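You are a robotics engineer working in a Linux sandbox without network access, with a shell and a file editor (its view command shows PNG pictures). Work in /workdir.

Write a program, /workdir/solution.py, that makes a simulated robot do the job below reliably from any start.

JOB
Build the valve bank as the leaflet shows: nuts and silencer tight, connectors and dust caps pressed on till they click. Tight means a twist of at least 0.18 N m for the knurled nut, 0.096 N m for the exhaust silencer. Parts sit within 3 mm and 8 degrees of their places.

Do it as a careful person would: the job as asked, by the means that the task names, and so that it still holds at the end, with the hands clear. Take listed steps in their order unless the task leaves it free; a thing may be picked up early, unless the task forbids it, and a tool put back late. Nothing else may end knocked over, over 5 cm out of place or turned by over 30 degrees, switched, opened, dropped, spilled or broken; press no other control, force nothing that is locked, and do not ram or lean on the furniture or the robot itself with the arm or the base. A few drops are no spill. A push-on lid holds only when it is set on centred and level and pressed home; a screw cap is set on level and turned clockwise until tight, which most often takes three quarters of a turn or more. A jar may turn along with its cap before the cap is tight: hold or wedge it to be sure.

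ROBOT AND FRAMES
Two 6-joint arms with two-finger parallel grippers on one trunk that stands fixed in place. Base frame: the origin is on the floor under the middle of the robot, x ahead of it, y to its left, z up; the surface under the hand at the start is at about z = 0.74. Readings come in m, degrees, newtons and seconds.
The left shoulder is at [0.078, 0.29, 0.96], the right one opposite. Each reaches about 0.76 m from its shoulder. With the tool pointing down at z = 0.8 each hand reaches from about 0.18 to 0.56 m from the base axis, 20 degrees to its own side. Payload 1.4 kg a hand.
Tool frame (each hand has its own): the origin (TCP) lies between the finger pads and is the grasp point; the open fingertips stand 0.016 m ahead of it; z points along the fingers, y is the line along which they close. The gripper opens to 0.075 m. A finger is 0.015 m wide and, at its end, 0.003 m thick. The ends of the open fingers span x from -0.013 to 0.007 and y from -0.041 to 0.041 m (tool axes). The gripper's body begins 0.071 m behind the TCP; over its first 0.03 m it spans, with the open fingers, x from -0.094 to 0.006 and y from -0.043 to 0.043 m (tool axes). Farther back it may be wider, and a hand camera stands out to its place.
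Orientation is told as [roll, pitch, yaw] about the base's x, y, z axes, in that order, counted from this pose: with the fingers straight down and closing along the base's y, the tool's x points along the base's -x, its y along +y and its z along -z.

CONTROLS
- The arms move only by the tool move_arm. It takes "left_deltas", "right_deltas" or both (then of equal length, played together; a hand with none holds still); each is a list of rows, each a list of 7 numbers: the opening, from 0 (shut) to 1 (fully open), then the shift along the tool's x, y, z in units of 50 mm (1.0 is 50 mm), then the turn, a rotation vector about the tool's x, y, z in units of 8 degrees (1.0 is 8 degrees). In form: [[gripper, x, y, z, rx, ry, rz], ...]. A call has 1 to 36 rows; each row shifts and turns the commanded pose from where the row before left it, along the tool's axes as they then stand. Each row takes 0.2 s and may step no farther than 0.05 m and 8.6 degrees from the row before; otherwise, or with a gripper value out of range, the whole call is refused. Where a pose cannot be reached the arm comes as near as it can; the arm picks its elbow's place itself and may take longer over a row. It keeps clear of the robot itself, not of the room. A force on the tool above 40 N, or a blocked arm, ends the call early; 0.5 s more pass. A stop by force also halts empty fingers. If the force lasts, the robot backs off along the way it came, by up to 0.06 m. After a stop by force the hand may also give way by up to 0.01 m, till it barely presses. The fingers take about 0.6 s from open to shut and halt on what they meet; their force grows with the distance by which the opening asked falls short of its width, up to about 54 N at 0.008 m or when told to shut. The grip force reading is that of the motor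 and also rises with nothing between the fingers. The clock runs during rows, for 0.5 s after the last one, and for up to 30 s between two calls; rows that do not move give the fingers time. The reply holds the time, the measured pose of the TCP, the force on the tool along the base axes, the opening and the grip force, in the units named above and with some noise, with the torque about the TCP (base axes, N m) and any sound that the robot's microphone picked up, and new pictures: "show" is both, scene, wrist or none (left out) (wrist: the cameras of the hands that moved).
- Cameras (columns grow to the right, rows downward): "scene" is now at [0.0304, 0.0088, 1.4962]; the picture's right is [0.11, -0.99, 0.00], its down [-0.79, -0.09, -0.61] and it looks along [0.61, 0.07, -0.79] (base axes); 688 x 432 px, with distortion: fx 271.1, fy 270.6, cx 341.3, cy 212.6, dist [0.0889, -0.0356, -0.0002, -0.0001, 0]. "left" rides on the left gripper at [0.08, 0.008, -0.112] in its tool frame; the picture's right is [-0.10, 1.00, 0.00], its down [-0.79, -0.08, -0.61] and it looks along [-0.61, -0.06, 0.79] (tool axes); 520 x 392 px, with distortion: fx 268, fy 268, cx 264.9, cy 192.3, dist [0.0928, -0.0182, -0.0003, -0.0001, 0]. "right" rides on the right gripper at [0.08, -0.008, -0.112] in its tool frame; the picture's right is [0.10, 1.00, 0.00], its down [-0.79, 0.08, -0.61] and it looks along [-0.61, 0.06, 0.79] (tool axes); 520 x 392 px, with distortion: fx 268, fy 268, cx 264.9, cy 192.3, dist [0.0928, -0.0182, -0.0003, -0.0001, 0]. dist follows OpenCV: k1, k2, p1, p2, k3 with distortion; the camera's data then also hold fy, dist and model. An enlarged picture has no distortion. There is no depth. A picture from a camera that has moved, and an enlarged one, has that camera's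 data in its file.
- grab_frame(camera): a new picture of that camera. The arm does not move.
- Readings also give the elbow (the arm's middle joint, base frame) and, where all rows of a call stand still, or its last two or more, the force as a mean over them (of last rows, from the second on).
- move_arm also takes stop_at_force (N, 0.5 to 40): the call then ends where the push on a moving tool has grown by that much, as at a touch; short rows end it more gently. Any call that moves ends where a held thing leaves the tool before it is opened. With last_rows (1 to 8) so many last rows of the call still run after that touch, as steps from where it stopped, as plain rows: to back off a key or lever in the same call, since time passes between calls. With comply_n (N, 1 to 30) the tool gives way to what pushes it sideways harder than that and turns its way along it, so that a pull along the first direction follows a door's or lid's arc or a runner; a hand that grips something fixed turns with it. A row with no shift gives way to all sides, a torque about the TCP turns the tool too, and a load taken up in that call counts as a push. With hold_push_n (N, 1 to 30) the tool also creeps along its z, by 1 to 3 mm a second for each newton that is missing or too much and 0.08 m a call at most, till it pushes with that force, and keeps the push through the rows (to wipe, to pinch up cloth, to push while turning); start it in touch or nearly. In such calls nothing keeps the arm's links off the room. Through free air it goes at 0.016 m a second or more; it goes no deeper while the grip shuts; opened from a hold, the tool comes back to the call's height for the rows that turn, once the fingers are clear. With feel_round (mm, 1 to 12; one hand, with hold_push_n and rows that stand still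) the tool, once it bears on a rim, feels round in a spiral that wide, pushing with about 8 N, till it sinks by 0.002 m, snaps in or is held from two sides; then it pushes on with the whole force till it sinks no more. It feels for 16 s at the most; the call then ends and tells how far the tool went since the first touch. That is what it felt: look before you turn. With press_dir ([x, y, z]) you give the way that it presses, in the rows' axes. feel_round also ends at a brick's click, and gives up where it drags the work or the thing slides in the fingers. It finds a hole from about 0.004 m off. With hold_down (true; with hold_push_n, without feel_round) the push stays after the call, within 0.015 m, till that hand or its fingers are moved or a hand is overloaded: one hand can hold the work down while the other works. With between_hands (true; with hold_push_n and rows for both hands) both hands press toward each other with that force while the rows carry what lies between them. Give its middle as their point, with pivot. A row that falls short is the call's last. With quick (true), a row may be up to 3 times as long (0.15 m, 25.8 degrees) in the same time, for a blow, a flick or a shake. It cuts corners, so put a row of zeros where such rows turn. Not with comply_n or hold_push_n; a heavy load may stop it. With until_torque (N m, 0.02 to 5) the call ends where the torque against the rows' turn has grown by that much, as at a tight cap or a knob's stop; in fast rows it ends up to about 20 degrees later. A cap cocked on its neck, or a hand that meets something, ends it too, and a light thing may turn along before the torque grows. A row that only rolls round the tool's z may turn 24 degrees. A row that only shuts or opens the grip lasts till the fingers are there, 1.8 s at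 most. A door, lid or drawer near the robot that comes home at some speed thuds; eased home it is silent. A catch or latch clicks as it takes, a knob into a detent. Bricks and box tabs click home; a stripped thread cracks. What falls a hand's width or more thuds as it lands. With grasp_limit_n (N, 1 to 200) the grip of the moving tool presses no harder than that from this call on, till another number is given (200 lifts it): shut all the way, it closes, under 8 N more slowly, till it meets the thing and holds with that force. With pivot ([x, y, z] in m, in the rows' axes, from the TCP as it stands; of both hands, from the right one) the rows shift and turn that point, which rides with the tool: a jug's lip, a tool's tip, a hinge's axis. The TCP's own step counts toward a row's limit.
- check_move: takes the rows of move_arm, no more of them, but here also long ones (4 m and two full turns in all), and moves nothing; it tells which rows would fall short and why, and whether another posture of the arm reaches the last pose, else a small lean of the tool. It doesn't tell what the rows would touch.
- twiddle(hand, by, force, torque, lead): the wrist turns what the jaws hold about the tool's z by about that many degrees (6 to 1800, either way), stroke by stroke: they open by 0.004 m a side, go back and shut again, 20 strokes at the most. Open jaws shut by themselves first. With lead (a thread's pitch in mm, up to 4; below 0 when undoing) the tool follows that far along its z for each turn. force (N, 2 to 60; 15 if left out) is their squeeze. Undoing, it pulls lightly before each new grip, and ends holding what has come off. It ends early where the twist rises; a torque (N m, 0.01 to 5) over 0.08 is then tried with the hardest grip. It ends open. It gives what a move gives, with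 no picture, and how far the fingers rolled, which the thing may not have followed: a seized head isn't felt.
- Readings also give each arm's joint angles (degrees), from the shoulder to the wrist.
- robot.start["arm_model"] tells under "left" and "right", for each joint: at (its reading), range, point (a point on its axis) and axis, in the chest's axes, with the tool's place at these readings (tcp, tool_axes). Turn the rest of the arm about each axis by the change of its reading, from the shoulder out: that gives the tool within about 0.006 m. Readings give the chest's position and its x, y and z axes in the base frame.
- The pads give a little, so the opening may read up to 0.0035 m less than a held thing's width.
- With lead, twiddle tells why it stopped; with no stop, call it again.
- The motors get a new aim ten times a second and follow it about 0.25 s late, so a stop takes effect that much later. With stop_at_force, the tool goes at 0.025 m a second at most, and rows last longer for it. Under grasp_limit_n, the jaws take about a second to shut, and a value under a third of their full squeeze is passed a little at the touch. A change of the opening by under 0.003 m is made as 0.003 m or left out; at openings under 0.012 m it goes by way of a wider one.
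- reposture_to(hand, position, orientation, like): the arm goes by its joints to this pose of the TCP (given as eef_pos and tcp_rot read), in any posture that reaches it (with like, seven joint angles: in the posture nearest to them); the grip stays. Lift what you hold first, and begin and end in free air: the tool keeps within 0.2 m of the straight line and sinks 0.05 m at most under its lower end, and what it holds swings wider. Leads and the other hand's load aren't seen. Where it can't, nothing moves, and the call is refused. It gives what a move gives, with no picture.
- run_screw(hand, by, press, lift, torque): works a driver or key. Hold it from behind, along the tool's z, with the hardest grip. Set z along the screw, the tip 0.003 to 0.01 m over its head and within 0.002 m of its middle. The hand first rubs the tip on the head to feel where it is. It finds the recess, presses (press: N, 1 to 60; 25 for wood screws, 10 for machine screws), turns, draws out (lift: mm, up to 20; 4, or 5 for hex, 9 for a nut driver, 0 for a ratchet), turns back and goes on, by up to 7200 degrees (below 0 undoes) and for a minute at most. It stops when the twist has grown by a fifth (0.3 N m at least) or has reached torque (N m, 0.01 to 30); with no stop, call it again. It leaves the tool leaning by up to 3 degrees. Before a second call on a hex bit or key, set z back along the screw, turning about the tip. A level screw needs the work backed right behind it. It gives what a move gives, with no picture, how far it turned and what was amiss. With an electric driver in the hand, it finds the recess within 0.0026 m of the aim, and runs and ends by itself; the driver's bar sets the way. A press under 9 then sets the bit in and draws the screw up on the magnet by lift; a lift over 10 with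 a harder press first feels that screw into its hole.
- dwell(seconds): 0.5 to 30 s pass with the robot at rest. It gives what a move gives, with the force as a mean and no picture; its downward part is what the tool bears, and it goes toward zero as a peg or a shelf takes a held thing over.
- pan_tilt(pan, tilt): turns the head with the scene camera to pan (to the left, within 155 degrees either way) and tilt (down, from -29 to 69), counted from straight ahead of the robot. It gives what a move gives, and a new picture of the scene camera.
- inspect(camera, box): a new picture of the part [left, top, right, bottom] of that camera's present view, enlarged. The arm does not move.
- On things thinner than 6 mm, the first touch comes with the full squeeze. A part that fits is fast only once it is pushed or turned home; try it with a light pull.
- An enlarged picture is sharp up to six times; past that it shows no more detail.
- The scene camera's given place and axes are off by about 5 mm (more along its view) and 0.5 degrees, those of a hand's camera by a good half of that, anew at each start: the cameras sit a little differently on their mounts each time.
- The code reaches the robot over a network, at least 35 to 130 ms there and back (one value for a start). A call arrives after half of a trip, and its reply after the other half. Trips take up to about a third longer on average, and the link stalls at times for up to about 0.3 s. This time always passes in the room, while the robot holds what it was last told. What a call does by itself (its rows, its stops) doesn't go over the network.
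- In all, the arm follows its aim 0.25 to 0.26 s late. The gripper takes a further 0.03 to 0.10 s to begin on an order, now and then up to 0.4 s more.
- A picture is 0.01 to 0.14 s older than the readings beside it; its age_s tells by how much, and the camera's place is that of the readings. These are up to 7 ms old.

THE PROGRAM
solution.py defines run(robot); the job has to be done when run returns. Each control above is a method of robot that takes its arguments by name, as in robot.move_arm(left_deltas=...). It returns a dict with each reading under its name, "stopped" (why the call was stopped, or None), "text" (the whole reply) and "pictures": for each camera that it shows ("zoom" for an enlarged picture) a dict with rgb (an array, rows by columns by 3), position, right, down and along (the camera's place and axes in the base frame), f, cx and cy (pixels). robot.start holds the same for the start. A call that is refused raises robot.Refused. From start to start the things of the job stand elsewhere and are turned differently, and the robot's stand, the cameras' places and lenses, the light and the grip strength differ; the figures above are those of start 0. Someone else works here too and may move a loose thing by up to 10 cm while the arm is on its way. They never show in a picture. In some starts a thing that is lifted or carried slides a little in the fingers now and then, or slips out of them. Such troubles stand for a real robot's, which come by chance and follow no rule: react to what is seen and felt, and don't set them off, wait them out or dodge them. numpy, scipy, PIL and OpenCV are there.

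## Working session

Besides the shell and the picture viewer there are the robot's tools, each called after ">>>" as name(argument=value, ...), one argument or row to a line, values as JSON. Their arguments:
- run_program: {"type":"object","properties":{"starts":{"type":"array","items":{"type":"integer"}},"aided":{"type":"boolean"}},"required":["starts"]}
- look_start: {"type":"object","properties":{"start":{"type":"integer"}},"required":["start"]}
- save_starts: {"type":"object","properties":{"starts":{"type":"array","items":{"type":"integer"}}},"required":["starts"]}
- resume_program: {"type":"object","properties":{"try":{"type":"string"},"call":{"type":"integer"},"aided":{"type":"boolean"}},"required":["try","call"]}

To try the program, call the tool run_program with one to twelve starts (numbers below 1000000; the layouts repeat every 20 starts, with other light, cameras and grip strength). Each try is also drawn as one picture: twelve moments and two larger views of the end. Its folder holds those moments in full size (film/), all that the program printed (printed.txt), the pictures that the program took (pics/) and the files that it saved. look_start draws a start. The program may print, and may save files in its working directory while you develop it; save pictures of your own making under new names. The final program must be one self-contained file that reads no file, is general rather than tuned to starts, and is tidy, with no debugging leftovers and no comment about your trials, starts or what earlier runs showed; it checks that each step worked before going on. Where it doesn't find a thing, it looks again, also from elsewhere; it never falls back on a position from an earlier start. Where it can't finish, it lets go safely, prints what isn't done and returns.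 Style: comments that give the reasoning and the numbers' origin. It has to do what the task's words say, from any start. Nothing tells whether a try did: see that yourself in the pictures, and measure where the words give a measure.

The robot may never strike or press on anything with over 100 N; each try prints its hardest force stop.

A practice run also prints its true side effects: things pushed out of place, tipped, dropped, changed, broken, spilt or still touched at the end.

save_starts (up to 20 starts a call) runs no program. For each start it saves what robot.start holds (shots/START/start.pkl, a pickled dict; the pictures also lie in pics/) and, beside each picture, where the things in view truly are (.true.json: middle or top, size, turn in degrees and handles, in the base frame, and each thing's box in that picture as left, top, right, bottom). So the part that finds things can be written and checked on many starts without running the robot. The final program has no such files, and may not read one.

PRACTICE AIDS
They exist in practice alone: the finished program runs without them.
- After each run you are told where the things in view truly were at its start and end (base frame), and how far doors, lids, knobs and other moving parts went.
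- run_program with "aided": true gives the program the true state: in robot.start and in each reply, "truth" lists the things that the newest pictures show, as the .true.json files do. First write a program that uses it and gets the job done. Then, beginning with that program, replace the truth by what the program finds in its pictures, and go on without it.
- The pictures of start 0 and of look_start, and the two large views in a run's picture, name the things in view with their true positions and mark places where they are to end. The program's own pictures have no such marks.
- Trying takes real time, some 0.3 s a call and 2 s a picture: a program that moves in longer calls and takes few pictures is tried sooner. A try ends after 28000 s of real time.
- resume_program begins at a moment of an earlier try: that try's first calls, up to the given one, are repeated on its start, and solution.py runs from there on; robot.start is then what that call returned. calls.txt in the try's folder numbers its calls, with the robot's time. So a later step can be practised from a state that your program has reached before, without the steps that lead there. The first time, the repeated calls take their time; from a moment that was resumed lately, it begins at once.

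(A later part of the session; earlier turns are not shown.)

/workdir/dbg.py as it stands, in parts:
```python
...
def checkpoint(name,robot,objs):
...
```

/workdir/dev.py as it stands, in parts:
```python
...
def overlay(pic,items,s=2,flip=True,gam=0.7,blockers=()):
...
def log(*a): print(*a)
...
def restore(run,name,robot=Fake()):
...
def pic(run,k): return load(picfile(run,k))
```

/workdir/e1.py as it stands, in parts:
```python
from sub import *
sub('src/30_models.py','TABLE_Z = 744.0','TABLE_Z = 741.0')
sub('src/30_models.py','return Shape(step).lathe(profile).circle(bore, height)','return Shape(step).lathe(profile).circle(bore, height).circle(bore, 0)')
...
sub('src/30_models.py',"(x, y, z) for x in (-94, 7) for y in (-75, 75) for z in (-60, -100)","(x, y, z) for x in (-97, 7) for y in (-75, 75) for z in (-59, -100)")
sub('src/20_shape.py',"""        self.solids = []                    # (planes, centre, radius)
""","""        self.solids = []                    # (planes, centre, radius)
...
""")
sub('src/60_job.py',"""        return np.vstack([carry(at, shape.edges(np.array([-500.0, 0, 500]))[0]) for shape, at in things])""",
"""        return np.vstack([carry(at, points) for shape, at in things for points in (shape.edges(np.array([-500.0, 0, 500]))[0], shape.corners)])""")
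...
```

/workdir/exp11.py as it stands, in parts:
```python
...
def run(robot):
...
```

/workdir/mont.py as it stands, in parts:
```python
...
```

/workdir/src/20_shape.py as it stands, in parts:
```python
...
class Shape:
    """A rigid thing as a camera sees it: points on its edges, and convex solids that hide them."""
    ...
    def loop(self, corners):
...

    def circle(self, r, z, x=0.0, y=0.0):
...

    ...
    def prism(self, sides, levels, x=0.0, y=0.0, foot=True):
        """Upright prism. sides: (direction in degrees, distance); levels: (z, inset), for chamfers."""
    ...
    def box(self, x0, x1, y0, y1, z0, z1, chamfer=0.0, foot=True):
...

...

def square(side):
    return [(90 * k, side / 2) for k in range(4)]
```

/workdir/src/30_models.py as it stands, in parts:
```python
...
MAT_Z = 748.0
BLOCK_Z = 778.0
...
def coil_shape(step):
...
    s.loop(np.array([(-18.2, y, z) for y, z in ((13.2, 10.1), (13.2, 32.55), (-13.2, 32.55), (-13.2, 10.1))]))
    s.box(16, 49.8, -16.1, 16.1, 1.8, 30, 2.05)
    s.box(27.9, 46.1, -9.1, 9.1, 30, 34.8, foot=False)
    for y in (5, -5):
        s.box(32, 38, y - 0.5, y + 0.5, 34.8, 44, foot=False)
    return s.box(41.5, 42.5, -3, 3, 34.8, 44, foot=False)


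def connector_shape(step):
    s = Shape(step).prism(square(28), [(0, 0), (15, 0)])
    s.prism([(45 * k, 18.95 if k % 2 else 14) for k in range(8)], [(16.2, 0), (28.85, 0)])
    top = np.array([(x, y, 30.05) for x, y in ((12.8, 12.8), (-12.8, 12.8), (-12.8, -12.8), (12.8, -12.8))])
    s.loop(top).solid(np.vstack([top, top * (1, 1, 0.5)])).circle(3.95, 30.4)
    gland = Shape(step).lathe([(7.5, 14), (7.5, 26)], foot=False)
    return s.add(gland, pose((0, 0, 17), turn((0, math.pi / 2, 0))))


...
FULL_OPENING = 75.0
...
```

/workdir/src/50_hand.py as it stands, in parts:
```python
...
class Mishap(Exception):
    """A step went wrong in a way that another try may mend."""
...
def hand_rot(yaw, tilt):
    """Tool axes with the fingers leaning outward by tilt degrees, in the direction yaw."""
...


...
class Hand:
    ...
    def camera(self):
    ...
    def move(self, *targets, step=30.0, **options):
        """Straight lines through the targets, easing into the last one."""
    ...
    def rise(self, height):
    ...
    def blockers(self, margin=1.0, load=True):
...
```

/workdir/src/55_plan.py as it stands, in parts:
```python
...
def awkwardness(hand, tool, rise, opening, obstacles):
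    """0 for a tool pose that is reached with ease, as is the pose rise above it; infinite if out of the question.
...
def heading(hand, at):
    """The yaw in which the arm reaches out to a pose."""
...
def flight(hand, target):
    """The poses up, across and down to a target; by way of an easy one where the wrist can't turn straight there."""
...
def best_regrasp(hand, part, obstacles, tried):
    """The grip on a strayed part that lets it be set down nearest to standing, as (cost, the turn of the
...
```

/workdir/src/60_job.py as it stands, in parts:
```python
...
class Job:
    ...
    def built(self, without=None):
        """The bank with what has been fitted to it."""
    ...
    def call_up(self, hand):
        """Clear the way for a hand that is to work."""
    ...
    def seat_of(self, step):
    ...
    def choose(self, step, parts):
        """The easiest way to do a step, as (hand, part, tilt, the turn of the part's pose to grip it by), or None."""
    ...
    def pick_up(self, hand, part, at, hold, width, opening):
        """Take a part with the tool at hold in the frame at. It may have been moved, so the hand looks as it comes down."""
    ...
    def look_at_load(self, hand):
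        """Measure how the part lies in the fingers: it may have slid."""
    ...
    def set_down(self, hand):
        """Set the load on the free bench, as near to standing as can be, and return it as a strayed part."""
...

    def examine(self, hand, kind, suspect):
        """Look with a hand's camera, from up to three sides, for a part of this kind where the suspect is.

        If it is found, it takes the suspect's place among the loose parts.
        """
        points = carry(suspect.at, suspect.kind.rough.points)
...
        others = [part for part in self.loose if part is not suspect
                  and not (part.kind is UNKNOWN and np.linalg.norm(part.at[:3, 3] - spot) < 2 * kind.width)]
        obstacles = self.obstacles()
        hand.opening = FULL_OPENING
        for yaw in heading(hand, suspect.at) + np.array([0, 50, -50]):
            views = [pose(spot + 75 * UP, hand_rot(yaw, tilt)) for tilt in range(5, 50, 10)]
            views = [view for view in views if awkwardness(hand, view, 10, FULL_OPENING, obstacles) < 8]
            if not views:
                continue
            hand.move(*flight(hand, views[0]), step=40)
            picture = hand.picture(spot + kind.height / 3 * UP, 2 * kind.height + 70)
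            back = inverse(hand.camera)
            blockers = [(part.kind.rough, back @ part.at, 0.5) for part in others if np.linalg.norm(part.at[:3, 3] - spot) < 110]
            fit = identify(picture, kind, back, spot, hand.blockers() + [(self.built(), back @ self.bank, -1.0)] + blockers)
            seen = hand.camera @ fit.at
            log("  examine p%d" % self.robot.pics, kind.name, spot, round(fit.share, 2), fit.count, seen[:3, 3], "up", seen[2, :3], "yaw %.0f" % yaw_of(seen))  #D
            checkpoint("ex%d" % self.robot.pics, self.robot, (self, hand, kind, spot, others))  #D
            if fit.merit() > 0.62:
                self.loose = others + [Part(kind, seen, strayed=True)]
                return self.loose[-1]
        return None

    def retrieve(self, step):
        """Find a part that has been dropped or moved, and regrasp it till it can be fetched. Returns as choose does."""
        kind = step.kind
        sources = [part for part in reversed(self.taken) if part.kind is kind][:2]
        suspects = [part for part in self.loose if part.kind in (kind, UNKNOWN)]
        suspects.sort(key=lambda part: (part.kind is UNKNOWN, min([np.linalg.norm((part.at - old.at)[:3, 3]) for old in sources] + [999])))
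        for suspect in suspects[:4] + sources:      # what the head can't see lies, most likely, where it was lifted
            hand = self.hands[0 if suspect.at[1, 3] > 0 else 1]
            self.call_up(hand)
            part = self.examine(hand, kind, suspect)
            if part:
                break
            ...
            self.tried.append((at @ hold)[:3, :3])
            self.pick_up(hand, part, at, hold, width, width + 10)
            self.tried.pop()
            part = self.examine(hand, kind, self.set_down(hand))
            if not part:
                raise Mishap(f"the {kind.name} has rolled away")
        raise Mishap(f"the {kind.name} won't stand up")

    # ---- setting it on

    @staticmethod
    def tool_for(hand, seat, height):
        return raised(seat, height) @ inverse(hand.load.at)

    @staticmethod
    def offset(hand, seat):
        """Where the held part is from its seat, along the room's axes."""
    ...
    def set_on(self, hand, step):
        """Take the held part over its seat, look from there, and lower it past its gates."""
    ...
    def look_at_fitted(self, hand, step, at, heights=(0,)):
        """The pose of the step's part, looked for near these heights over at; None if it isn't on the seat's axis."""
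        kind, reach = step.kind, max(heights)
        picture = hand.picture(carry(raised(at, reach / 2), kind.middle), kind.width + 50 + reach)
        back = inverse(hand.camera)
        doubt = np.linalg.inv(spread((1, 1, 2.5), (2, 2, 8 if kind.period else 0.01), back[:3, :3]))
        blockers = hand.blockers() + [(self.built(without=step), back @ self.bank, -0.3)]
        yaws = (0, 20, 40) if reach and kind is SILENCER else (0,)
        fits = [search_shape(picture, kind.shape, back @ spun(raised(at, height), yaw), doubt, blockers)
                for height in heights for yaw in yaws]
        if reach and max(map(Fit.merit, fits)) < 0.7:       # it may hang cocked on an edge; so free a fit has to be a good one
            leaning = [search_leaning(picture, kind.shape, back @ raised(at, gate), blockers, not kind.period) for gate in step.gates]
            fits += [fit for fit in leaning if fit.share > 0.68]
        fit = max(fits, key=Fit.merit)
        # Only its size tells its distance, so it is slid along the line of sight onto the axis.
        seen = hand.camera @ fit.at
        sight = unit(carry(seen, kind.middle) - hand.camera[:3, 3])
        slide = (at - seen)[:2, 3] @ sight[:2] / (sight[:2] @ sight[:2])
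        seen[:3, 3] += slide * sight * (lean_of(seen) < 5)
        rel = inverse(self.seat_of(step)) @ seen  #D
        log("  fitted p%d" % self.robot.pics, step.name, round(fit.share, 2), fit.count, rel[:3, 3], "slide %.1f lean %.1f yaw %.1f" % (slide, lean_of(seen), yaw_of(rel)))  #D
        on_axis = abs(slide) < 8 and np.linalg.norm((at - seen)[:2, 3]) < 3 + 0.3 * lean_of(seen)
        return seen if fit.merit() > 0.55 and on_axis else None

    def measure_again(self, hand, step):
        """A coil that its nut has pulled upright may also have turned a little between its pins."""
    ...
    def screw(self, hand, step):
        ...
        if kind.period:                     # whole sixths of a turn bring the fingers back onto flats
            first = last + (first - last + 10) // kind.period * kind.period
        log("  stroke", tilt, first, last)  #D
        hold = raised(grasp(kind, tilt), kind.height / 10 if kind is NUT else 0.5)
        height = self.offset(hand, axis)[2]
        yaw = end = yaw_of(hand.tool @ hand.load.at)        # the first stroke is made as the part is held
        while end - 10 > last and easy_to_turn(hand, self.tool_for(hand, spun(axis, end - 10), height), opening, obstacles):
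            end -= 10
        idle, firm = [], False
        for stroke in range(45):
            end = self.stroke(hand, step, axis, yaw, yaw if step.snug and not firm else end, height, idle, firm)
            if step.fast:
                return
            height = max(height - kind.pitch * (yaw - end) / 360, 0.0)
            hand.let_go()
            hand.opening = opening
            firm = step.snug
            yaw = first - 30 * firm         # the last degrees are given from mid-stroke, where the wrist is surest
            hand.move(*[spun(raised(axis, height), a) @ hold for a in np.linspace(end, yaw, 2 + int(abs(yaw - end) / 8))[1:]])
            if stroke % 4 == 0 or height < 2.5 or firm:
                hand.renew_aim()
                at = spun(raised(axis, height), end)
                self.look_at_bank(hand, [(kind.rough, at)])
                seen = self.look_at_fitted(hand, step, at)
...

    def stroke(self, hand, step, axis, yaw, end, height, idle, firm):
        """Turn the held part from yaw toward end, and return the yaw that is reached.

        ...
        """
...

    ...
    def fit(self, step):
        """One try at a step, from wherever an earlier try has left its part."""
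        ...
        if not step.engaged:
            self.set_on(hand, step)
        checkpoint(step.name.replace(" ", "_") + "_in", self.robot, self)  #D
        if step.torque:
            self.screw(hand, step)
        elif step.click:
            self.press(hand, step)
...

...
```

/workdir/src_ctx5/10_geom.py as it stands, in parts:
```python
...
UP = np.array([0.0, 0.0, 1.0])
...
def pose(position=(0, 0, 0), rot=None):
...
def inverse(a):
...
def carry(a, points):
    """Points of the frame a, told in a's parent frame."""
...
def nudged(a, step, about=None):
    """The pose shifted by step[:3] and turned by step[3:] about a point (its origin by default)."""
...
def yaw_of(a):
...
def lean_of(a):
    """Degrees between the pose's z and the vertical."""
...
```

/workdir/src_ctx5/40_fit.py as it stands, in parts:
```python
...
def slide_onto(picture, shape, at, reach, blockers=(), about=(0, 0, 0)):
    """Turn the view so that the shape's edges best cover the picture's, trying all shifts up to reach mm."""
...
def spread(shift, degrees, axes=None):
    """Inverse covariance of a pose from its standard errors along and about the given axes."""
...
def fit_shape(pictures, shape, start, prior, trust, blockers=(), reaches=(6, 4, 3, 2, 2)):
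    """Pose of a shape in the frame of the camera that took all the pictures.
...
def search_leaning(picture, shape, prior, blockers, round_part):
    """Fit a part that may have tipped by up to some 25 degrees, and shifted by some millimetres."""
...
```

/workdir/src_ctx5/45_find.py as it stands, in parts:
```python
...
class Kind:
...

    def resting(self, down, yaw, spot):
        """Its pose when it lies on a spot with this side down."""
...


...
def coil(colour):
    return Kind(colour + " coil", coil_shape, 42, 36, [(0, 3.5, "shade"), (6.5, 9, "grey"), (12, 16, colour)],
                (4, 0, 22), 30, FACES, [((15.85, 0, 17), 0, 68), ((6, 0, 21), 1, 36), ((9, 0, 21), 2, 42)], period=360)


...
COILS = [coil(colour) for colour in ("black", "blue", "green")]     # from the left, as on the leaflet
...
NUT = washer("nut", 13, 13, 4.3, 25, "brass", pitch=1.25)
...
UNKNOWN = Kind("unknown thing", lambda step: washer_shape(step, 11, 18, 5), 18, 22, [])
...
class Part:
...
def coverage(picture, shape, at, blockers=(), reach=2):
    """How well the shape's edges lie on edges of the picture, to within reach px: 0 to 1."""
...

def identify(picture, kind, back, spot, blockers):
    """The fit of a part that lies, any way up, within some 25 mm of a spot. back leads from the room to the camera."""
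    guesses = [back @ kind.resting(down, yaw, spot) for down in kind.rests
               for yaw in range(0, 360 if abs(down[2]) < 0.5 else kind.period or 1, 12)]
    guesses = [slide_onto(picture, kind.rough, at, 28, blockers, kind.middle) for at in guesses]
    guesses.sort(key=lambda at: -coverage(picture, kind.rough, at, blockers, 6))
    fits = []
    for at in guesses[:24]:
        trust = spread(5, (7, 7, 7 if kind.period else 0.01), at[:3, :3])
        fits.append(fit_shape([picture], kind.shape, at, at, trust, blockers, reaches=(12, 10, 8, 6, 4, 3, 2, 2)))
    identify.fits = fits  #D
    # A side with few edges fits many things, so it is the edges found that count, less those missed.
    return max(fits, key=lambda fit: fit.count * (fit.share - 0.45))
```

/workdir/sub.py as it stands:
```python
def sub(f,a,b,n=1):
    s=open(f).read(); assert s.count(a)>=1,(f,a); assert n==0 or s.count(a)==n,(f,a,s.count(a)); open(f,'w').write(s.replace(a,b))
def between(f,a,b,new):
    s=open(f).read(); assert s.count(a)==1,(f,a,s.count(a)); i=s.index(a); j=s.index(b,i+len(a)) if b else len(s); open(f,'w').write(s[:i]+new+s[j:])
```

View /workdir/tmp/a.png

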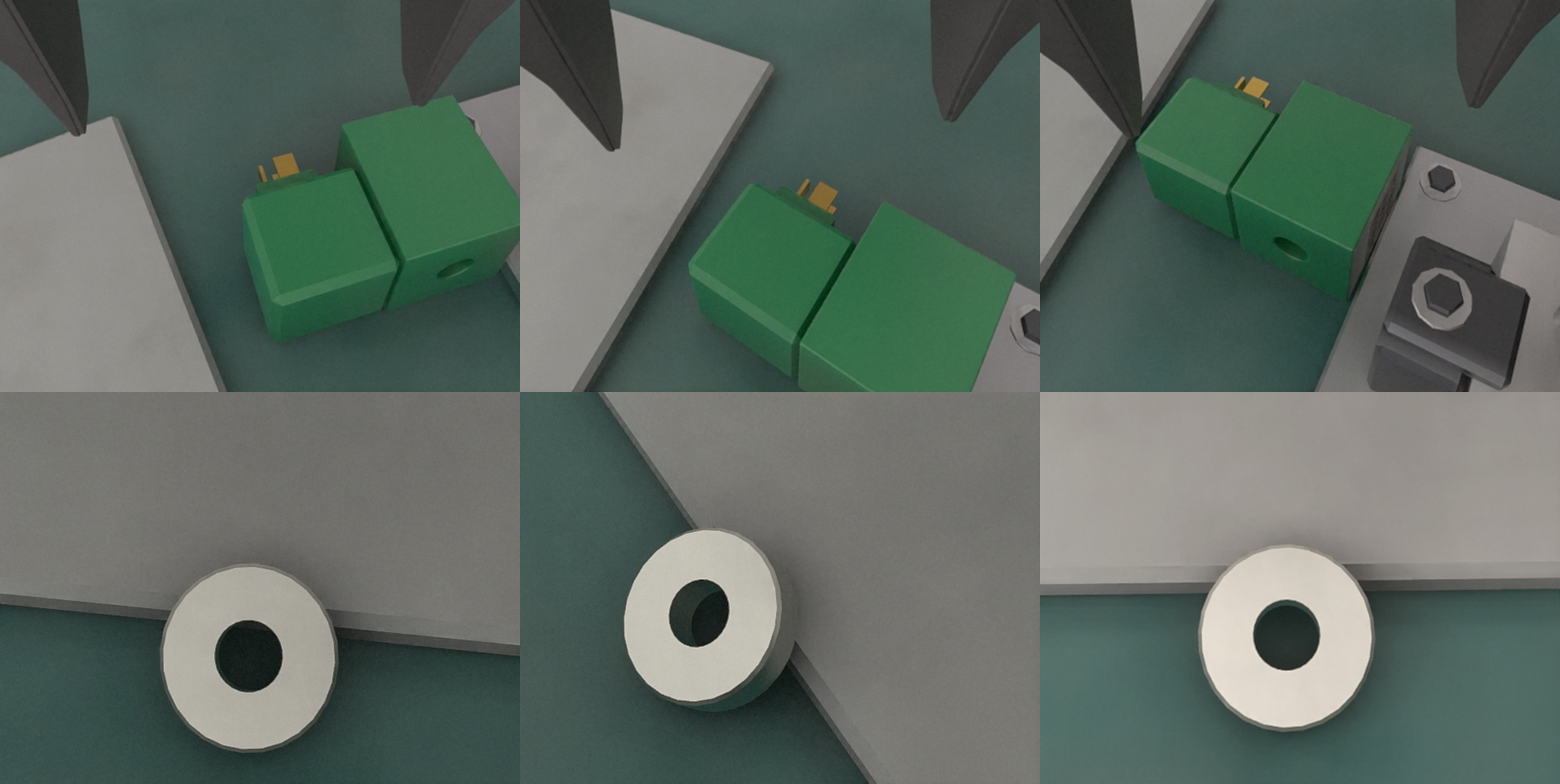

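```bash
cd /workdir; python3 - <<'E'
from sub import *
sub('src/30_models.py',"""    s.box(16, 49.8, -16.1, 16.1, 1.8, 30, 2.05)
""","""    s.prism(square(32, 2), [(1.8, 2), (3.8, 0), (28, 0), (30, 2)], 33.9)
""")
sub('src/30_models.py',"""[(45 * k, 18.95 if k % 2 else 14) for k in range(8)]""","""square(28, 1.2)""")
sub('src/20_shape.py',"""def square(side):
    return [(90 * k, side / 2) for k in range(4)]
""","""def square(side, chamfer=0.0):
    return [(a, (side - chamfer) / math.sqrt(2) if a % 90 else side / 2) for a in range(0, 360, 45 if chamfer else 90)]
""")
between('src/45_find.py','def identify(',None,'''def identify(picture, kind, back, spot, blockers):
    """The fit of a part that lies, any way up, within 20 mm and its own height of a spot. back leads from the room to the camera."""
    def merit(fit):         # a side with few edges fits many things, so it is the edges found that count, less those missed
        return fit.count * (fit.share - 0.45)

    fits = []
    for down in kind.rests:
        guesses = [slide_onto(picture, kind.rough, back @ kind.resting(down, yaw, spot), 20 + kind.height, blockers, kind.middle)
                   for yaw in range(0, 360 if abs(down[2]) < 0.5 else kind.period or 1, 8)]
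        guesses.sort(key=lambda at: -coverage(picture, kind.rough, at, blockers, 6))
        for at in guesses[:8]:
            trust = spread(5, (7, 7, 7 if kind.period else 0.01), at[:3, :3])
            fits.append(fit_shape([picture], kind.shape, at, at, trust, blockers, reaches=(12, 10, 8, 6, 4, 3, 2, 2)))
    fits.sort(key=merit, reverse=True)
    if fits[0].share < 0.75:        # it may lean on a board's edge
        fits += [search_leaning(picture, kind.shape, fit.at, blockers, not kind.period) for fit in fits[:2]]
    identify.fits = fits  #D
    return max(fits, key=merit)
''')
E
cat > t54.py <<'E'
from dev import *
import sys
def trial(run,k):
    job,hand,kind,spot,others=restore(run,'ex%d'%k);P=pic(run,k);back=inverse(hand.camera)
    bl=hand.blockers()+[(job.built(),back@job.bank,-1.0)]+[(p.kind.rough,back@p.at,.5) for p in others if np.linalg.norm(p.at[:3,3]-spot)<110 and p.kind is not UNKNOWN]
    t=time.time();fit=identify(P,kind,back,spot,bl);seen=hand.camera@fit.at
    other=[f for f in identify.fits if np.abs((hand.camera@f.at)[2,:3]-seen[2,:3]).max()>.5];o=max(other,key=lambda f:f.count*(f.share-.45)) if other else fit
    print(run[4:],k,kind.name,'%.2f'%fit.share,fit.count,seen[:3,3].round(),'up',seen[2,:3].round(1),'| next %.2f %d'%(o.share,o.count),'%.0fs'%(time.time()-t),flush=True)
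    return overlay(P,[(kind.shape,fit.at)],1,blockers=bl)
if __name__=='__main__':
    ims=[cv2.resize(trial('024_start'+a.split(':')[0],int(a.split(':')[1])),(520,392)) for a in sys.argv[1:]]
    ims+=[0*ims[0]]*(-len(ims)%3)
    cv2.imwrite('tmp/a.png',np.vstack([np.hstack(ims[i:i+3]) for i in range(0,len(ims),3)]))
E
python3 t54.py 114:78 114:83 113:89 113:100 113:103 114:189 115:103 115:107 116:43
```

```text
start114 78 black coil 0.66 550 [490. 311. 799.] up [-1.  0.  0.] | next 0.49 660 12s
start114 83 black coil 0.75 842 [321.  74. 740.] up [ 0. -0.  1.] | next 0.45 770 9s
start113 89 black coil 0.80 941 [534. 339. 747.] up [-0. -0.  1.] | next 0.63 771 9s
start113 100 black coil 0.75 589 [366.  65. 757.] up [ 0. -1.  0.] | next 0.47 514 10s
start113 103 black coil 0.49 775 [364.  70. 765.] up [-0. -1.  0.] | next 0.41 644 12s
start114 189 green coil 0.68 1035 [424. 244. 765.] up [ 1.  0. -0.] | next 0.41 950 13s
start115 103 green coil 0.44 789 [548. 188. 784.] up [ 0.  0. -1.] | next 0.42 808 13s
start115 107 green coil 0.47 676 [501. 151. 757.] up [ 0. -1.  0.] | next 0.45 891 12s
start116 43 spacer 0.59 391 [329. 303. 739.] up [ 0.3 -0.   0.9] | next 0.52 437 2s
```

View /workdir/tmp/a.png

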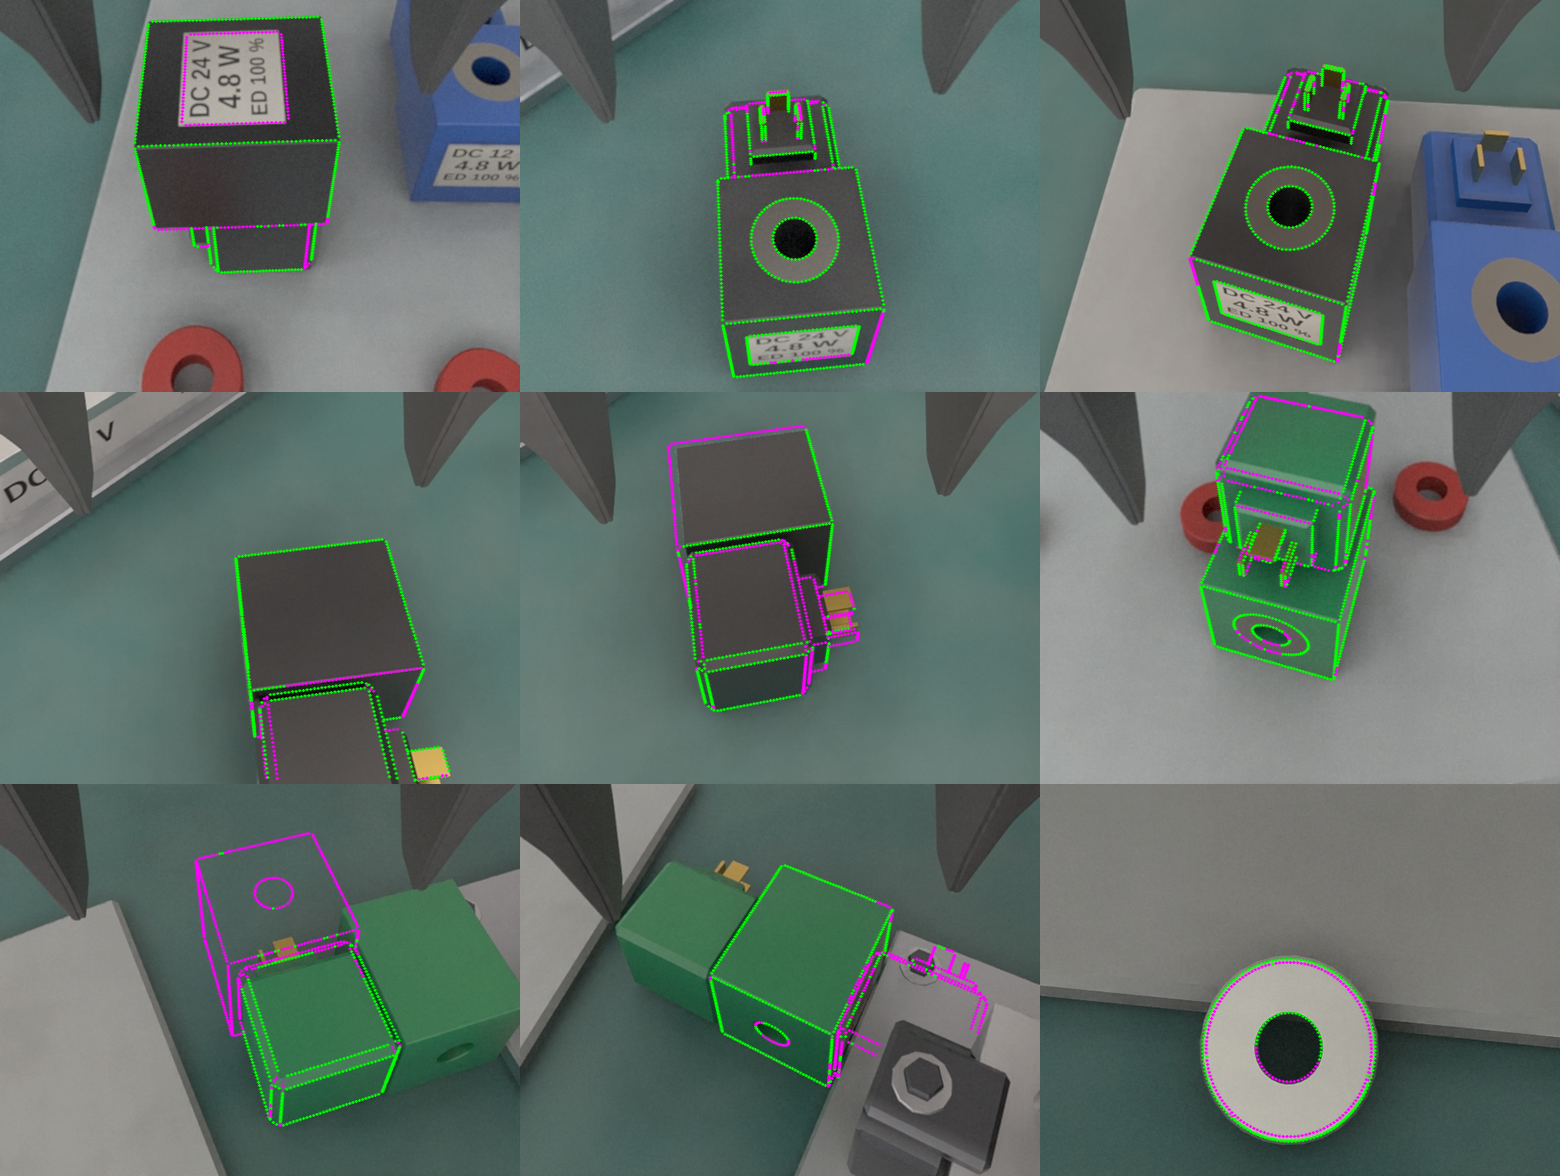

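```bash
cd /workdir; cat > t55.py <<'E'
from dev import *
import t54
def make(p,step=.9):
    x0,x1,w,z0,z1,c,bx0,bx1,bw,bz,lz0,lz1,lw=p
    s = Shape(step).box(-18.1, 17.8, -18, 18, 0, 42).circle(5.25, 42).circle(10.5, 42).circle(5.25, 0)
    s.loop(np.array([(-18.2, y, z) for y, z in ((lw, lz0), (lw, lz1), (-lw, lz1), (-lw, lz0))]))
    l=(x1-x0)/2
    s.prism([(a,(l+w-c)/2**.5 if a%90 else (w if a%180 else l)) for a in range(0,360,45)],[(z0,c),(z0+c,0),(z1-c,0),(z1,c)],(x0+x1)/2)
    s.box(bx0,bx1,-bw,bw,30,bz,foot=False)
    for y in (5, -5): s.box(32, 38, y - 0.5, y + 0.5, 34.8, 44, foot=False)
    return s.box(41.5, 42.5, -3, 3, 34.8, 44, foot=False)
p=np.array([18,52,16,1.9,30,2,27.9,46.1,9.1,34.8,10.1,32.55,13.2])
for k in COILS: k.shape,k.rough=make(p),make(p,1.5)
data=[]
for a in '114:78 114:83 113:89 113:103 114:189 115:103 115:107 113:104 115:104'.split():
    run,k='024_start'+a[:3],int(a[4:])
    job,hand,kind,spot,others=restore(run,'ex%d'%k);P=pic(run,k);back=inverse(hand.camera);bl=hand.blockers()
    kind=COILS[0];fit=identify(P,kind,back,spot,bl);print(a,round(fit.share,2),fit.count,(hand.camera@fit.at)[2,:3].round(1),flush=True)
    if fit.share>.55: data.append([P,fit.at,bl])
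def score(p,upd=False):
    s=make(p);t=0
    for d in data:
        f=fit_shape([d[0]],s,d[1],d[1],spread(5,7),d[2],reaches=(3,2));t+=coverage(d[0],s,f.at,d[2],2)
        if upd:d[1]=f.at
    return t/len(data)
best=score(p,True);print(best)
for st in (.4,.2):
  for i in range(len(p)):
    for sg in (1,-1):
        while 1:
            q=p.copy();q[i]+=sg*st;v=score(q)
            if v>best+1e-4: p,best=q,v
            else: break
  best=score(p,True);print(p,best,flush=True)
E
timeout 570 python3 t55.py
```

```text
114:78 0.67 556 [-1.  0.  0.]
114:83 0.76 879 [ 0. -0.  1.]
113:89 0.82 979 [-0. -0.  1.]
113:103 0.45 772 [-0.  1. -0.]
114:189 0.76 1019 [ 1.  0. -0.]
115:103 0.41 799 [ 0.  0. -1.]
115:107 0.44 893 [0.1 1.  0. ]
113:104 0.69 993 [-0. -1.  0.]
115:104 0.28 514 [ 0.3 -0.4 -0.9]
0.5868932183737036
[17.6  52.4  16.    1.1  30.    2.   27.9  46.5   9.1  34.8  10.5  32.55 13.6 ] 0.6075900466231192
[17.6  52.2  16.    1.1  29.8   2.   27.7  46.5   9.1  34.8  10.7  32.15 13.4 ] 0.6139049581354346
```

```bash
cd /workdir; python3 - <<'E'
from sub import *
sub('src/30_models.py',"""    s.prism(square(32, 2), [(1.8, 2), (3.8, 0), (28, 0), (30, 2)], 33.9)
    s.box(27.9, 46.1, -9.1, 9.1, 30, 34.8, foot=False)
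""","""    s.prism(rectangle(34.4, 32, 2), [(1.1, 2), (3.1, 0), (27.9, 0), (29.9, 2)], 34.9)
    s.box(27.8, 46.3, -9.1, 9.1, 30, 34.8, foot=False)
""")
sub('src/30_models.py',"((13.2, 10.1), (13.2, 32.55), (-13.2, 32.55), (-13.2, 10.1))","((13.3, 10.5), (13.3, 32.3), (-13.3, 32.3), (-13.3, 10.5))")
sub('src/30_models.py',"square(28, 1.2)","rectangle(28, 28, 1.2)")
sub('src/30_models.py',"s = Shape(step).prism(square(28), [(0, 0), (15, 0)])","s = Shape(step).box(-14, 14, -14, 14, 0, 15)")
between('src/20_shape.py','def square(',None,'''def rectangle(length, width, chamfer):
    reach = [length / 2, (length / 2 + width / 2 - chamfer) / math.sqrt(2), width / 2]
    return [(45 * k, reach[min(k % 4, -k % 4)]) for k in range(8)]


''')
sub('src/45_find.py',"((15.85, 0, 17), 0, 68)","((17, 0, 17), 0, 70)")
between('src/45_find.py','def identify(',None,'''def identify(picture, kind, back, spot, blockers):
    """The fit of a part that lies, any way up, within 20 mm and its own height of a spot. back leads from the room to the camera."""
    centre, up = kind.rough.points.mean(axis=0), back[:3, 2]

    def slid(at):           # over the surface that it lies on, to where it best covers the picture's edges
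        for reach in (20 + kind.height, 10):
            old, ray = carry(at, centre), carry(slide_onto(picture, kind.rough, at, reach, blockers, centre), centre)
            at = nudged(at, np.r_[ray * (old @ up) / (ray @ up) - old, 0, 0, 0])
        return at

    def merit(fit):         # a side with few edges fits many things, so it is the edges found that count, less those missed
        return fit.count * (fit.share - 0.45)

    fits = []
    for down in kind.rests:
        guesses = [slid(back @ kind.resting(down, yaw, spot)) for yaw in range(0, 360 if abs(down[2]) < 0.5 else kind.period or 1, 9)]
        for at in sorted(guesses, key=lambda at: -coverage(picture, kind.rough, at, blockers, 6))[:6]:
            trust = spread(5, (6, 6, 6 if kind.period else 0.01), at[:3, :3])
            fits.append((fit_shape([picture], kind.shape, at, at, trust, blockers, reaches=(12, 10, 8, 6, 4, 3, 2, 2)), at))
    fits.sort(key=lambda entry: -merit(entry[0]))
    if fits[0][0].share < 0.75:     # it may lean on a board's edge
        fits += [(search_leaning(picture, kind.shape, at, blockers, not kind.period), at) for _, at in fits[:2]]
    identify.fits = [fit for fit, _ in fits]  #D
    return max((fit for fit, _ in fits), key=merit)
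''')
E
python3 t54.py 113:101 113:102 113:103 115:103 115:104 115:107 116:43 116:44 116:45 113:55 113:56 114:187
```

```text
start113 101 black coil 0.75 597 [365.  65. 758.] up [ 0. -1. -0.] | next 0.21 300 12s
start113 102 black coil 0.68 826 [366.  66. 757.] up [ 0. -1.  0.] | next 0.41 683 14s
start113 103 black coil 0.70 771 [366.  66. 758.] up [ 0. -1. -0.] | next 0.45 769 13s
start115 103 green coil 0.66 862 [501. 152. 756.] up [-0.  1. -0.] | next 0.40 754 14s
start115 104 green coil 0.35 841 [499. 219. 763.] up [-0. -1.  0.] | next 0.22 566 14s
start115 107 green coil 0.58 678 [501. 151. 757.] up [ 0. -1. -0.] | next 0.50 800 15s
start116 43 spacer 0.98 383 [326. 303. 746.] up [ 0.3 -0.1  0.9] | next 0.51 440 2s
start116 44 spacer 0.80 439 [327. 304. 745.] up [ 0.4 -0.1  0.9] | next 0.31 472 2s
start116 45 spacer 0.80 437 [327. 304. 746.] up [ 0.4 -0.1  0.9] | next 0.36 464 2s
start113 55 spacer 0.95 390 [335. 306. 746.] up [ 0.3 -0.   0.9] | next 0.28 467 1s
start113 56 spacer 0.82 435 [335. 306. 744.] up [ 0.3 -0.   0.9] | next 0.33 460 2s
start114 187 green coil 0.48 722 [418. 260. 794.] up [-0.  0. -1.] | next 0.53 215 13s
```

View /workdir/tmp/a.png

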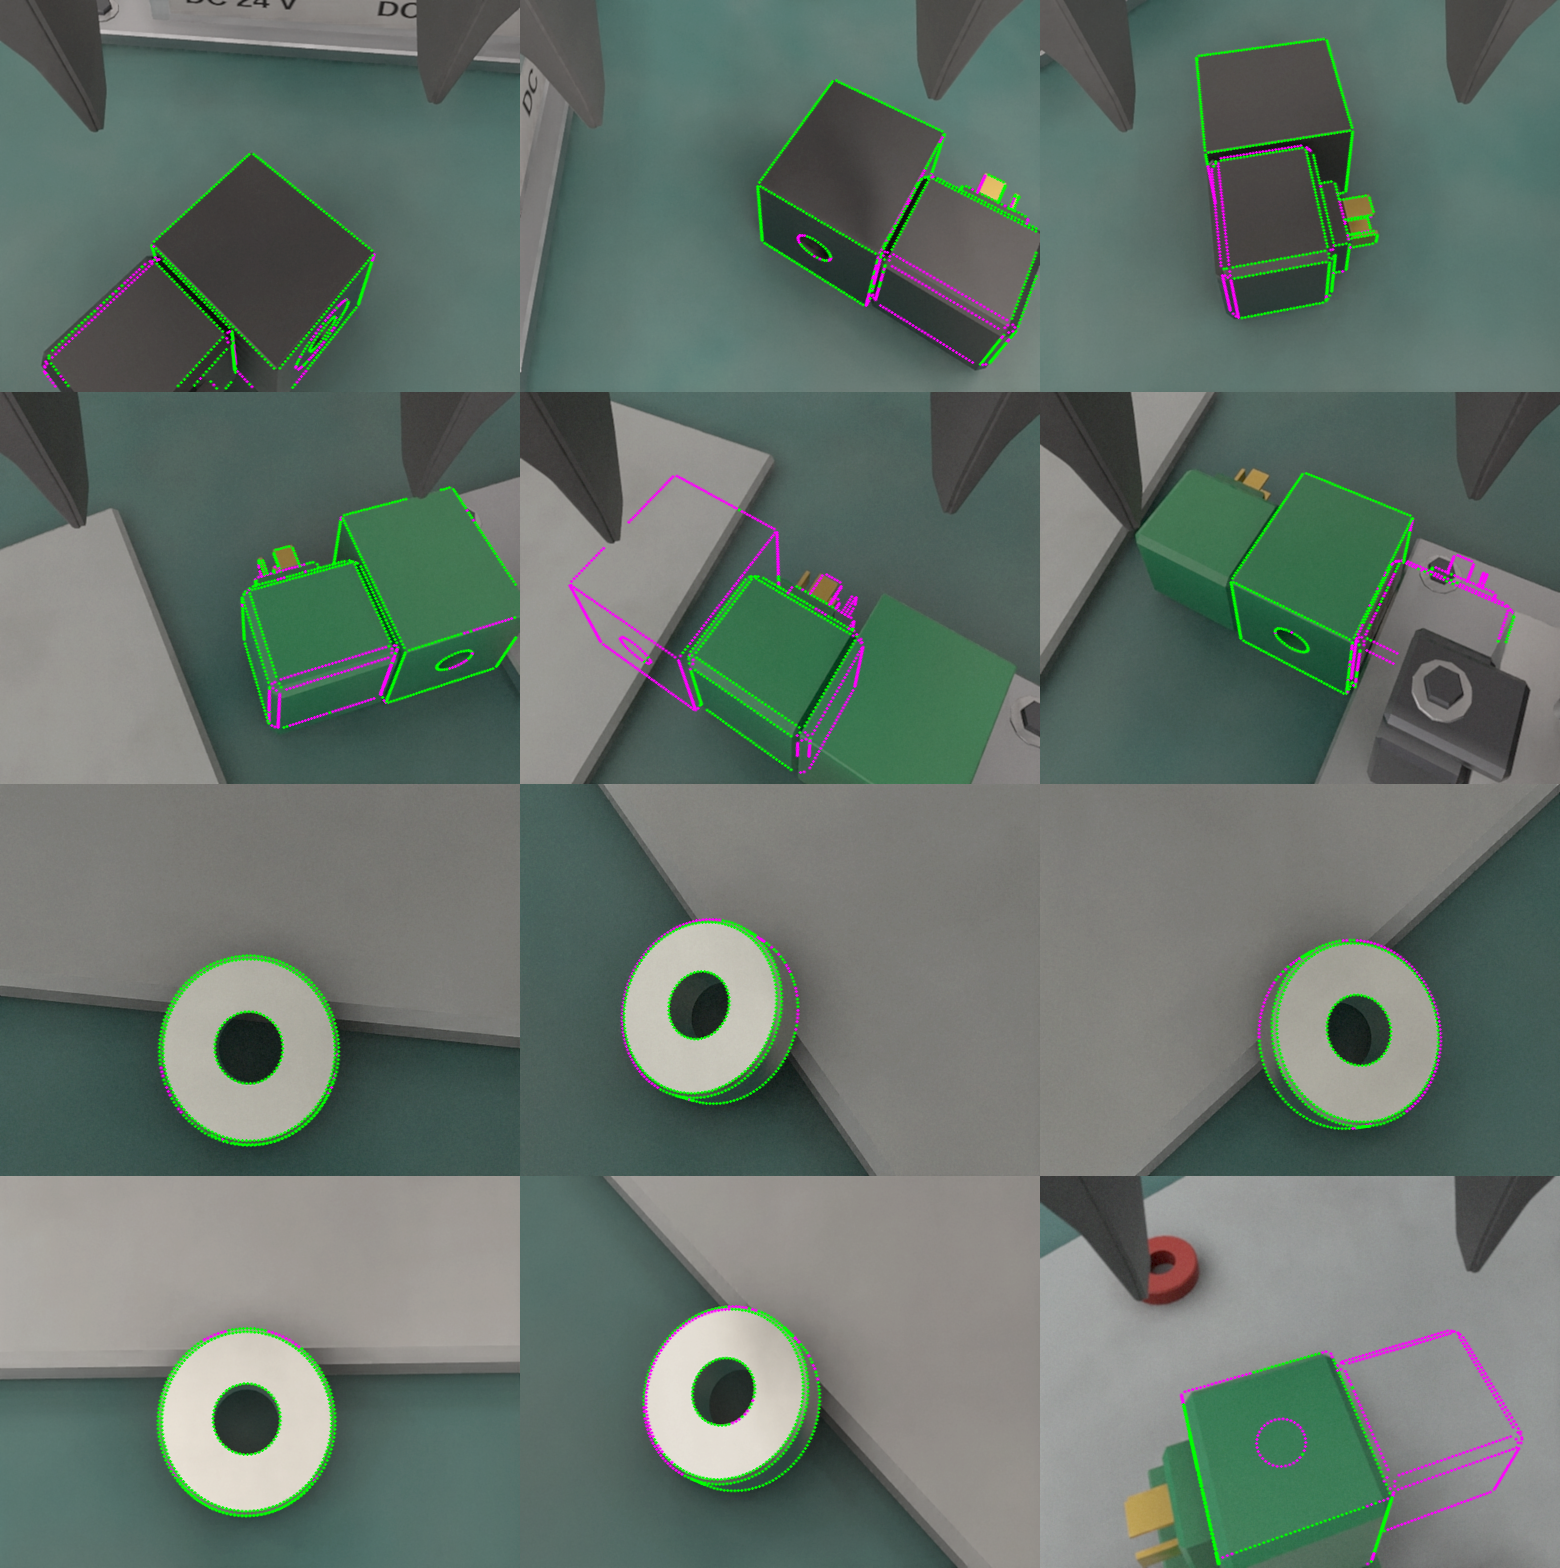

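```bash
cd /workdir; python3 - <<'E'
from sub import *
sub('src/30_models.py',"[(1.1, 2), (3.1, 0), (27.9, 0), (29.9, 2)]","[(0, 2), (2, 0), (27.9, 0), (29.9, 2)]")
J='src/60_job.py'
sub(J,"""        on_axis = abs(slide) < 8 and np.linalg.norm((at - seen)[:2, 3]) < 3 + 0.3 * lean_of(seen)
        return seen if fit.merit() > 0.55 and on_axis else None
""","""        on_axis = abs(slide) < 8 and np.linalg.norm((at - seen)[:2, 3]) < 3 + 0.3 * lean_of(seen)
        sunk = (seen - self.seat_of(step))[2, 3] < -3.5     # then it is the part under the seat that was matched
        return seen if fit.merit() > 0.55 and on_axis and not sunk else None
""")
between(J,"    def examine(self, hand, kind, suspect):","    # ---- setting it on",'''    def examine(self, hand, kind, suspect):
        """Look with a hand's camera, from up to three sides, for a part of this kind where the suspect is.

        If it is found, it takes the suspect's place among the loose parts.
        """
        points = carry(suspect.at, suspect.kind.rough.points)
        spot = np.r_[points.mean(axis=0)[:2], BLOCK_Z if points[:, 2].min() > BLOCK_Z - 10 else MAT_Z - 3]
        others = [part for part in self.loose if part is not suspect]
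        obstacles = self.obstacles()
        hand.opening = FULL_OPENING
        for yaw in heading(hand, suspect.at) + np.array([0, 50, -50]):
            views = [pose(spot + 75 * UP, hand_rot(yaw, tilt)) for tilt in range(5, 50, 10)]
            views = [view for view in views if awkwardness(hand, view, 10, FULL_OPENING, obstacles) < 8]
            if not views:
                continue
            hand.move(*flight(hand, views[0]), step=40)
            picture = hand.picture(spot + kind.height / 3 * UP, 2.5 * kind.height + 70)
            back = inverse(hand.camera)
            blockers = [(part.kind.rough, back @ part.at, 0.5) for part in others
                        if part.kind is not UNKNOWN and np.linalg.norm(part.at[:3, 3] - spot) < 110]
            fit = identify(picture, kind, back, spot, hand.blockers() + [(self.built(), back @ self.bank, -1.0)] + blockers)
            seen = hand.camera @ fit.at
            log("  examine p%d" % self.robot.pics, kind.name, spot, round(fit.share, 2), fit.count, seen[:3, 3], "up", seen[2, :3], "yaw %.0f" % yaw_of(seen))  #D
            checkpoint("ex%d" % self.robot.pics, self.robot, (self, hand, kind, spot, others))  #D
            if fit.merit() > 0.64:
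                if kind is NUT and seen[:3, 2] @ suspect.at[:3, 2] < 0:      # its two faces look alike
                    seen = kind.overturned(seen)
                middle = carry(seen, kind.middle)
                self.loose = [part for part in others if part.kind is not UNKNOWN or np.linalg.norm(part.at[:3, 3] - middle) > 2 * kind.width]
                self.loose.append(Part(kind, seen, strayed=True))
                return self.loose[-1]
        return None

    def retrieve(self, step):
        """Find a part that has been dropped or moved, and stand it up. Returns as choose does."""
        kind = step.kind
        sources = [part for part in reversed(self.taken) if part.kind is kind][:2]
        suspects = [part for part in self.loose if part.kind in (kind, UNKNOWN)]
        suspects.sort(key=lambda part: (part.kind is UNKNOWN, min([np.linalg.norm((part.at - old.at)[:3, 3]) for old in sources] + [999])))
        for suspect in suspects[:4] + sources:      # what the head can't see lies, most likely, where it was lifted
            hand = self.hands[0 if suspect.at[1, 3] > 0 else 1]
            self.call_up(hand)
            part = self.examine(hand, kind, suspect)
            if part:
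                return self.stand_up(hand, step, part)
        raise Mishap(f"no {kind.name} is found")

    def stand_up(self, hand, step, part):
        """Regrasp a strayed part till it can be fetched. Returns as choose does."""
        kind = step.kind
        for _ in range(6):
            way = lean_of(part.at) < 12 and self.choose(step, [part])
            if way:
                return way
            cost, at, hold, width = best_regrasp(hand, part, self.obstacles(without=part), self.tried)
            if hold is None:
                raise Mishap(f"the {kind.name} can't be gripped where it lies")
            log("  regrasp %.1f w %.0f" % (cost, width), "fingers", (at @ hold)[:3, 2])  #D
            self.tried.append((at @ hold)[:3, :3])
            self.pick_up(hand, part, at, hold, width, width + 10)
            self.tried.pop()
            part = self.examine(hand, kind, self.set_down(hand))
            if not part:
                raise Mishap(f"the {kind.name} has rolled away")
        raise Mishap(f"the {kind.name} won't stand up")

    def turn_over(self, hand, step):
        """Take the held nut off its tube and stand it on its other face."""
        step.hand, step.engaged = None, False
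        part = self.set_down(hand)
        part.at = NUT.overturned(part.at)
        self.stand_up(hand, step, part)
        raise Mishap("the nut didn't take the thread, and has been turned over")

''')
sub(J,"""            self.set_on(hand, step)
        checkpoint""","""            self.set_on(hand, step)
            # A nut's thread takes 8 mm over the seat. One that has landed on its back slides past that.
            if step.kind is NUT and self.offset(hand, self.seat_of(step))[2] < 4.5:
                self.turn_over(hand, step)
        checkpoint""")
sub('src/45_find.py',"""    def resting(self, down, yaw, spot):""","""    def overturned(self, at):
        return at @ pose(2 * self.middle, np.diag([1, -1, -1]))

    def resting(self, down, yaw, spot):""")
E
cat t42.py
```

```text
from dev import *
class R:
    def __init__(s,run): s.run=run;s.k=0;s.files=[]
    def nxt(s):
        s.k+=1;f=picfile(s.run,s.k);j=json.load(open(f[:-4]+'.json'));j['rgb']=cv2.imread(f)[...,::-1];s.files.append(f);return {'pictures':{'scene':j,'zoom':j}}
    def pan_tilt(s,**k): return s.nxt()
    def inspect(s,**k): return s.nxt()
_ex=Head.examine
ALL=[]
def examine(self,picture,kind,top):
    r,p=_ex(self,picture,kind,top)
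    if r: ALL.append((kind.name,r,p.at[:3,3]))
    return r,p
Head.examine=examine
def test(run,last=None,built=None):
    ALL.clear();t0=time.time();r=R(run);h=Head(r,0,0);bank=h.find_bank()
    if last: r.k=last-6
    parts=h.survey(KINDS+[HOLDER],built or bank_shape(1.5),bank)
    best={}
    for n,s,p in sorted(ALL,key=lambda e:-e[1]):
        if not any(np.linalg.norm(p[:2]-q[:2])<15 for _,q in best.get(n,[])): best.setdefault(n,[]).append((s,p))
    print(run,len(parts),'%.0fs'%(time.time()-t0),' '.join('%s:%s'%(n[:5],'/'.join('%.0f'%(100*s) for s,_ in v[:4])) for n,v in sorted(best.items())),'| odd',len(h.odd),[(*p.at[:3,3].round().astype(int).tolist(),int(p.crowd)) for p in parts if p.kind is UNKNOWN],[p.at[:2,3].round().tolist() for p in parts if p.kind is HOLDER])
    return h,r,parts
if __name__=='__main__':
    for run in ['019_start2','021_start101','021_start103','022_start105','022_start106','022_start107','022_start108']: test(run)
    test('022_start105',26)
```

```bash
cd /workdir; python3 - <<'E'
from sub import *
J='src/60_job.py'
sub(J,"""            # A nut's thread takes 8 mm over the seat. One that has landed on its back slides past that.
            if step.kind is NUT and self.offset(hand, self.seat_of(step))[2] < 4.5:
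                self.turn_over(hand, step)
""","")
between(J,"    def turn_over(self, hand, step):","    # ---- setting it on","")
sub(J,"""        idle, firm = [], False
""","""        idle, firm, in_vain = [], False, 0.0
""")
sub(J,"""            height = max(height - kind.pitch * (yaw - end) / 360, 0.0)
""","""            height = max(height - kind.pitch * (yaw - end) / 360, 0.0)
            in_vain += (yaw - end) * (height < 0.8)
            if in_vain > 900 and not step.snug:         # 2.5 mm of thread
                self.take_off(hand, step)
""")
sub(J,"""    def stroke(self, hand, step, axis, yaw, end, height, idle, firm):""","""    def take_off(self, hand, step):
        \"\"\"Lift off a part that sits low but turns freely. A nut may have landed on its back, which looks like its top.\"\"\"
        hand.rise(25)
        self.look_at_load(hand)
        step.engaged = False
        if step.kind is NUT:
            step.hand = None
            part = self.set_down(hand)
            part.at = NUT.overturned(part.at)
            self.stand_up(hand, step, part)
        raise Mishap(f"the {step.kind.name} didn't take the thread")

    def stroke(self, hand, step, axis, yaw, end, height, idle, firm):""")
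E
sed -i "s/for run in \['019_start2'.*/for run in sys.argv[1:]: test(run)/; /test('022_start105',26)/d" t42.py; python3 t42.py 019_start2 021_start101 022_start105 022_start107 023_start109 023_start111 024_start113 024_start115
```

```text
019_start2 20 12s black:82/28 blue :84 conne:71/68/67 dust :76/73/72 green:85 holde:75/61/58/54 nut:81/80/79 seal :86/86/86 silen:72 space:78/76/71 | odd 187 [] []
021_start101 20 9s black:82 blue :83 conne:73/72/71 dust :76/75/73 green:84 holde:70/62/56/55 nut:78/76/76 seal :86/85/84 silen:69 space:74/68/66 | odd 166 [] []
022_start105 19 10s black:77 blue :85 conne:73/69/64 dust :77/73/73 green:83 holde:69/61/59/57 nut:75/75/74 seal :86/84/83 silen:59/30 space:72/71/65/40 | odd 176 [] []
022_start107 20 8s black:70 blue :76 conne:68/68/65 dust :77/75/75 green:78 holde:62/56/55/53 nut:81/77/75 seal :86/85/84 silen:68 space:71/70/70/38 | odd 150 [] []
023_start109 21 13s black:79 blue :85 conne:70/66/65 dust :76/75/72 green:82 holde:79/62/61/60 nut:74/72/72 seal :86/86/83 silen:60/34/31 space:73/71/69/36 | odd 524 [(680, -218, 748, 92), (683, -158, 748, 64)] []
023_start111 19 9s black:72 blue :77 conne:67/67/64 dust :78/75/71 green:80 holde:64/59/56/53 nut:77/75/73 seal :87/86/85 silen:71/29 space:71/70/66 | odd 309 [] []
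024_start113 19 10s black:83 blue :86 conne:73/73/70 dust :77/76/73 green:85 holde:76/65/58/57 nut:80/78/76 seal :87/85/84 silen:71 space:76/76/68/31 | odd 157 [] []
024_start115 19 12s black:62 blue :80 conne:65/63/57 dust :72/71/66 green:81 holde:67/52/52/52 nut:75/74/73 seal :84/83/83 silen:73/33/29 space:69/66/65 | odd 233 [] []
```

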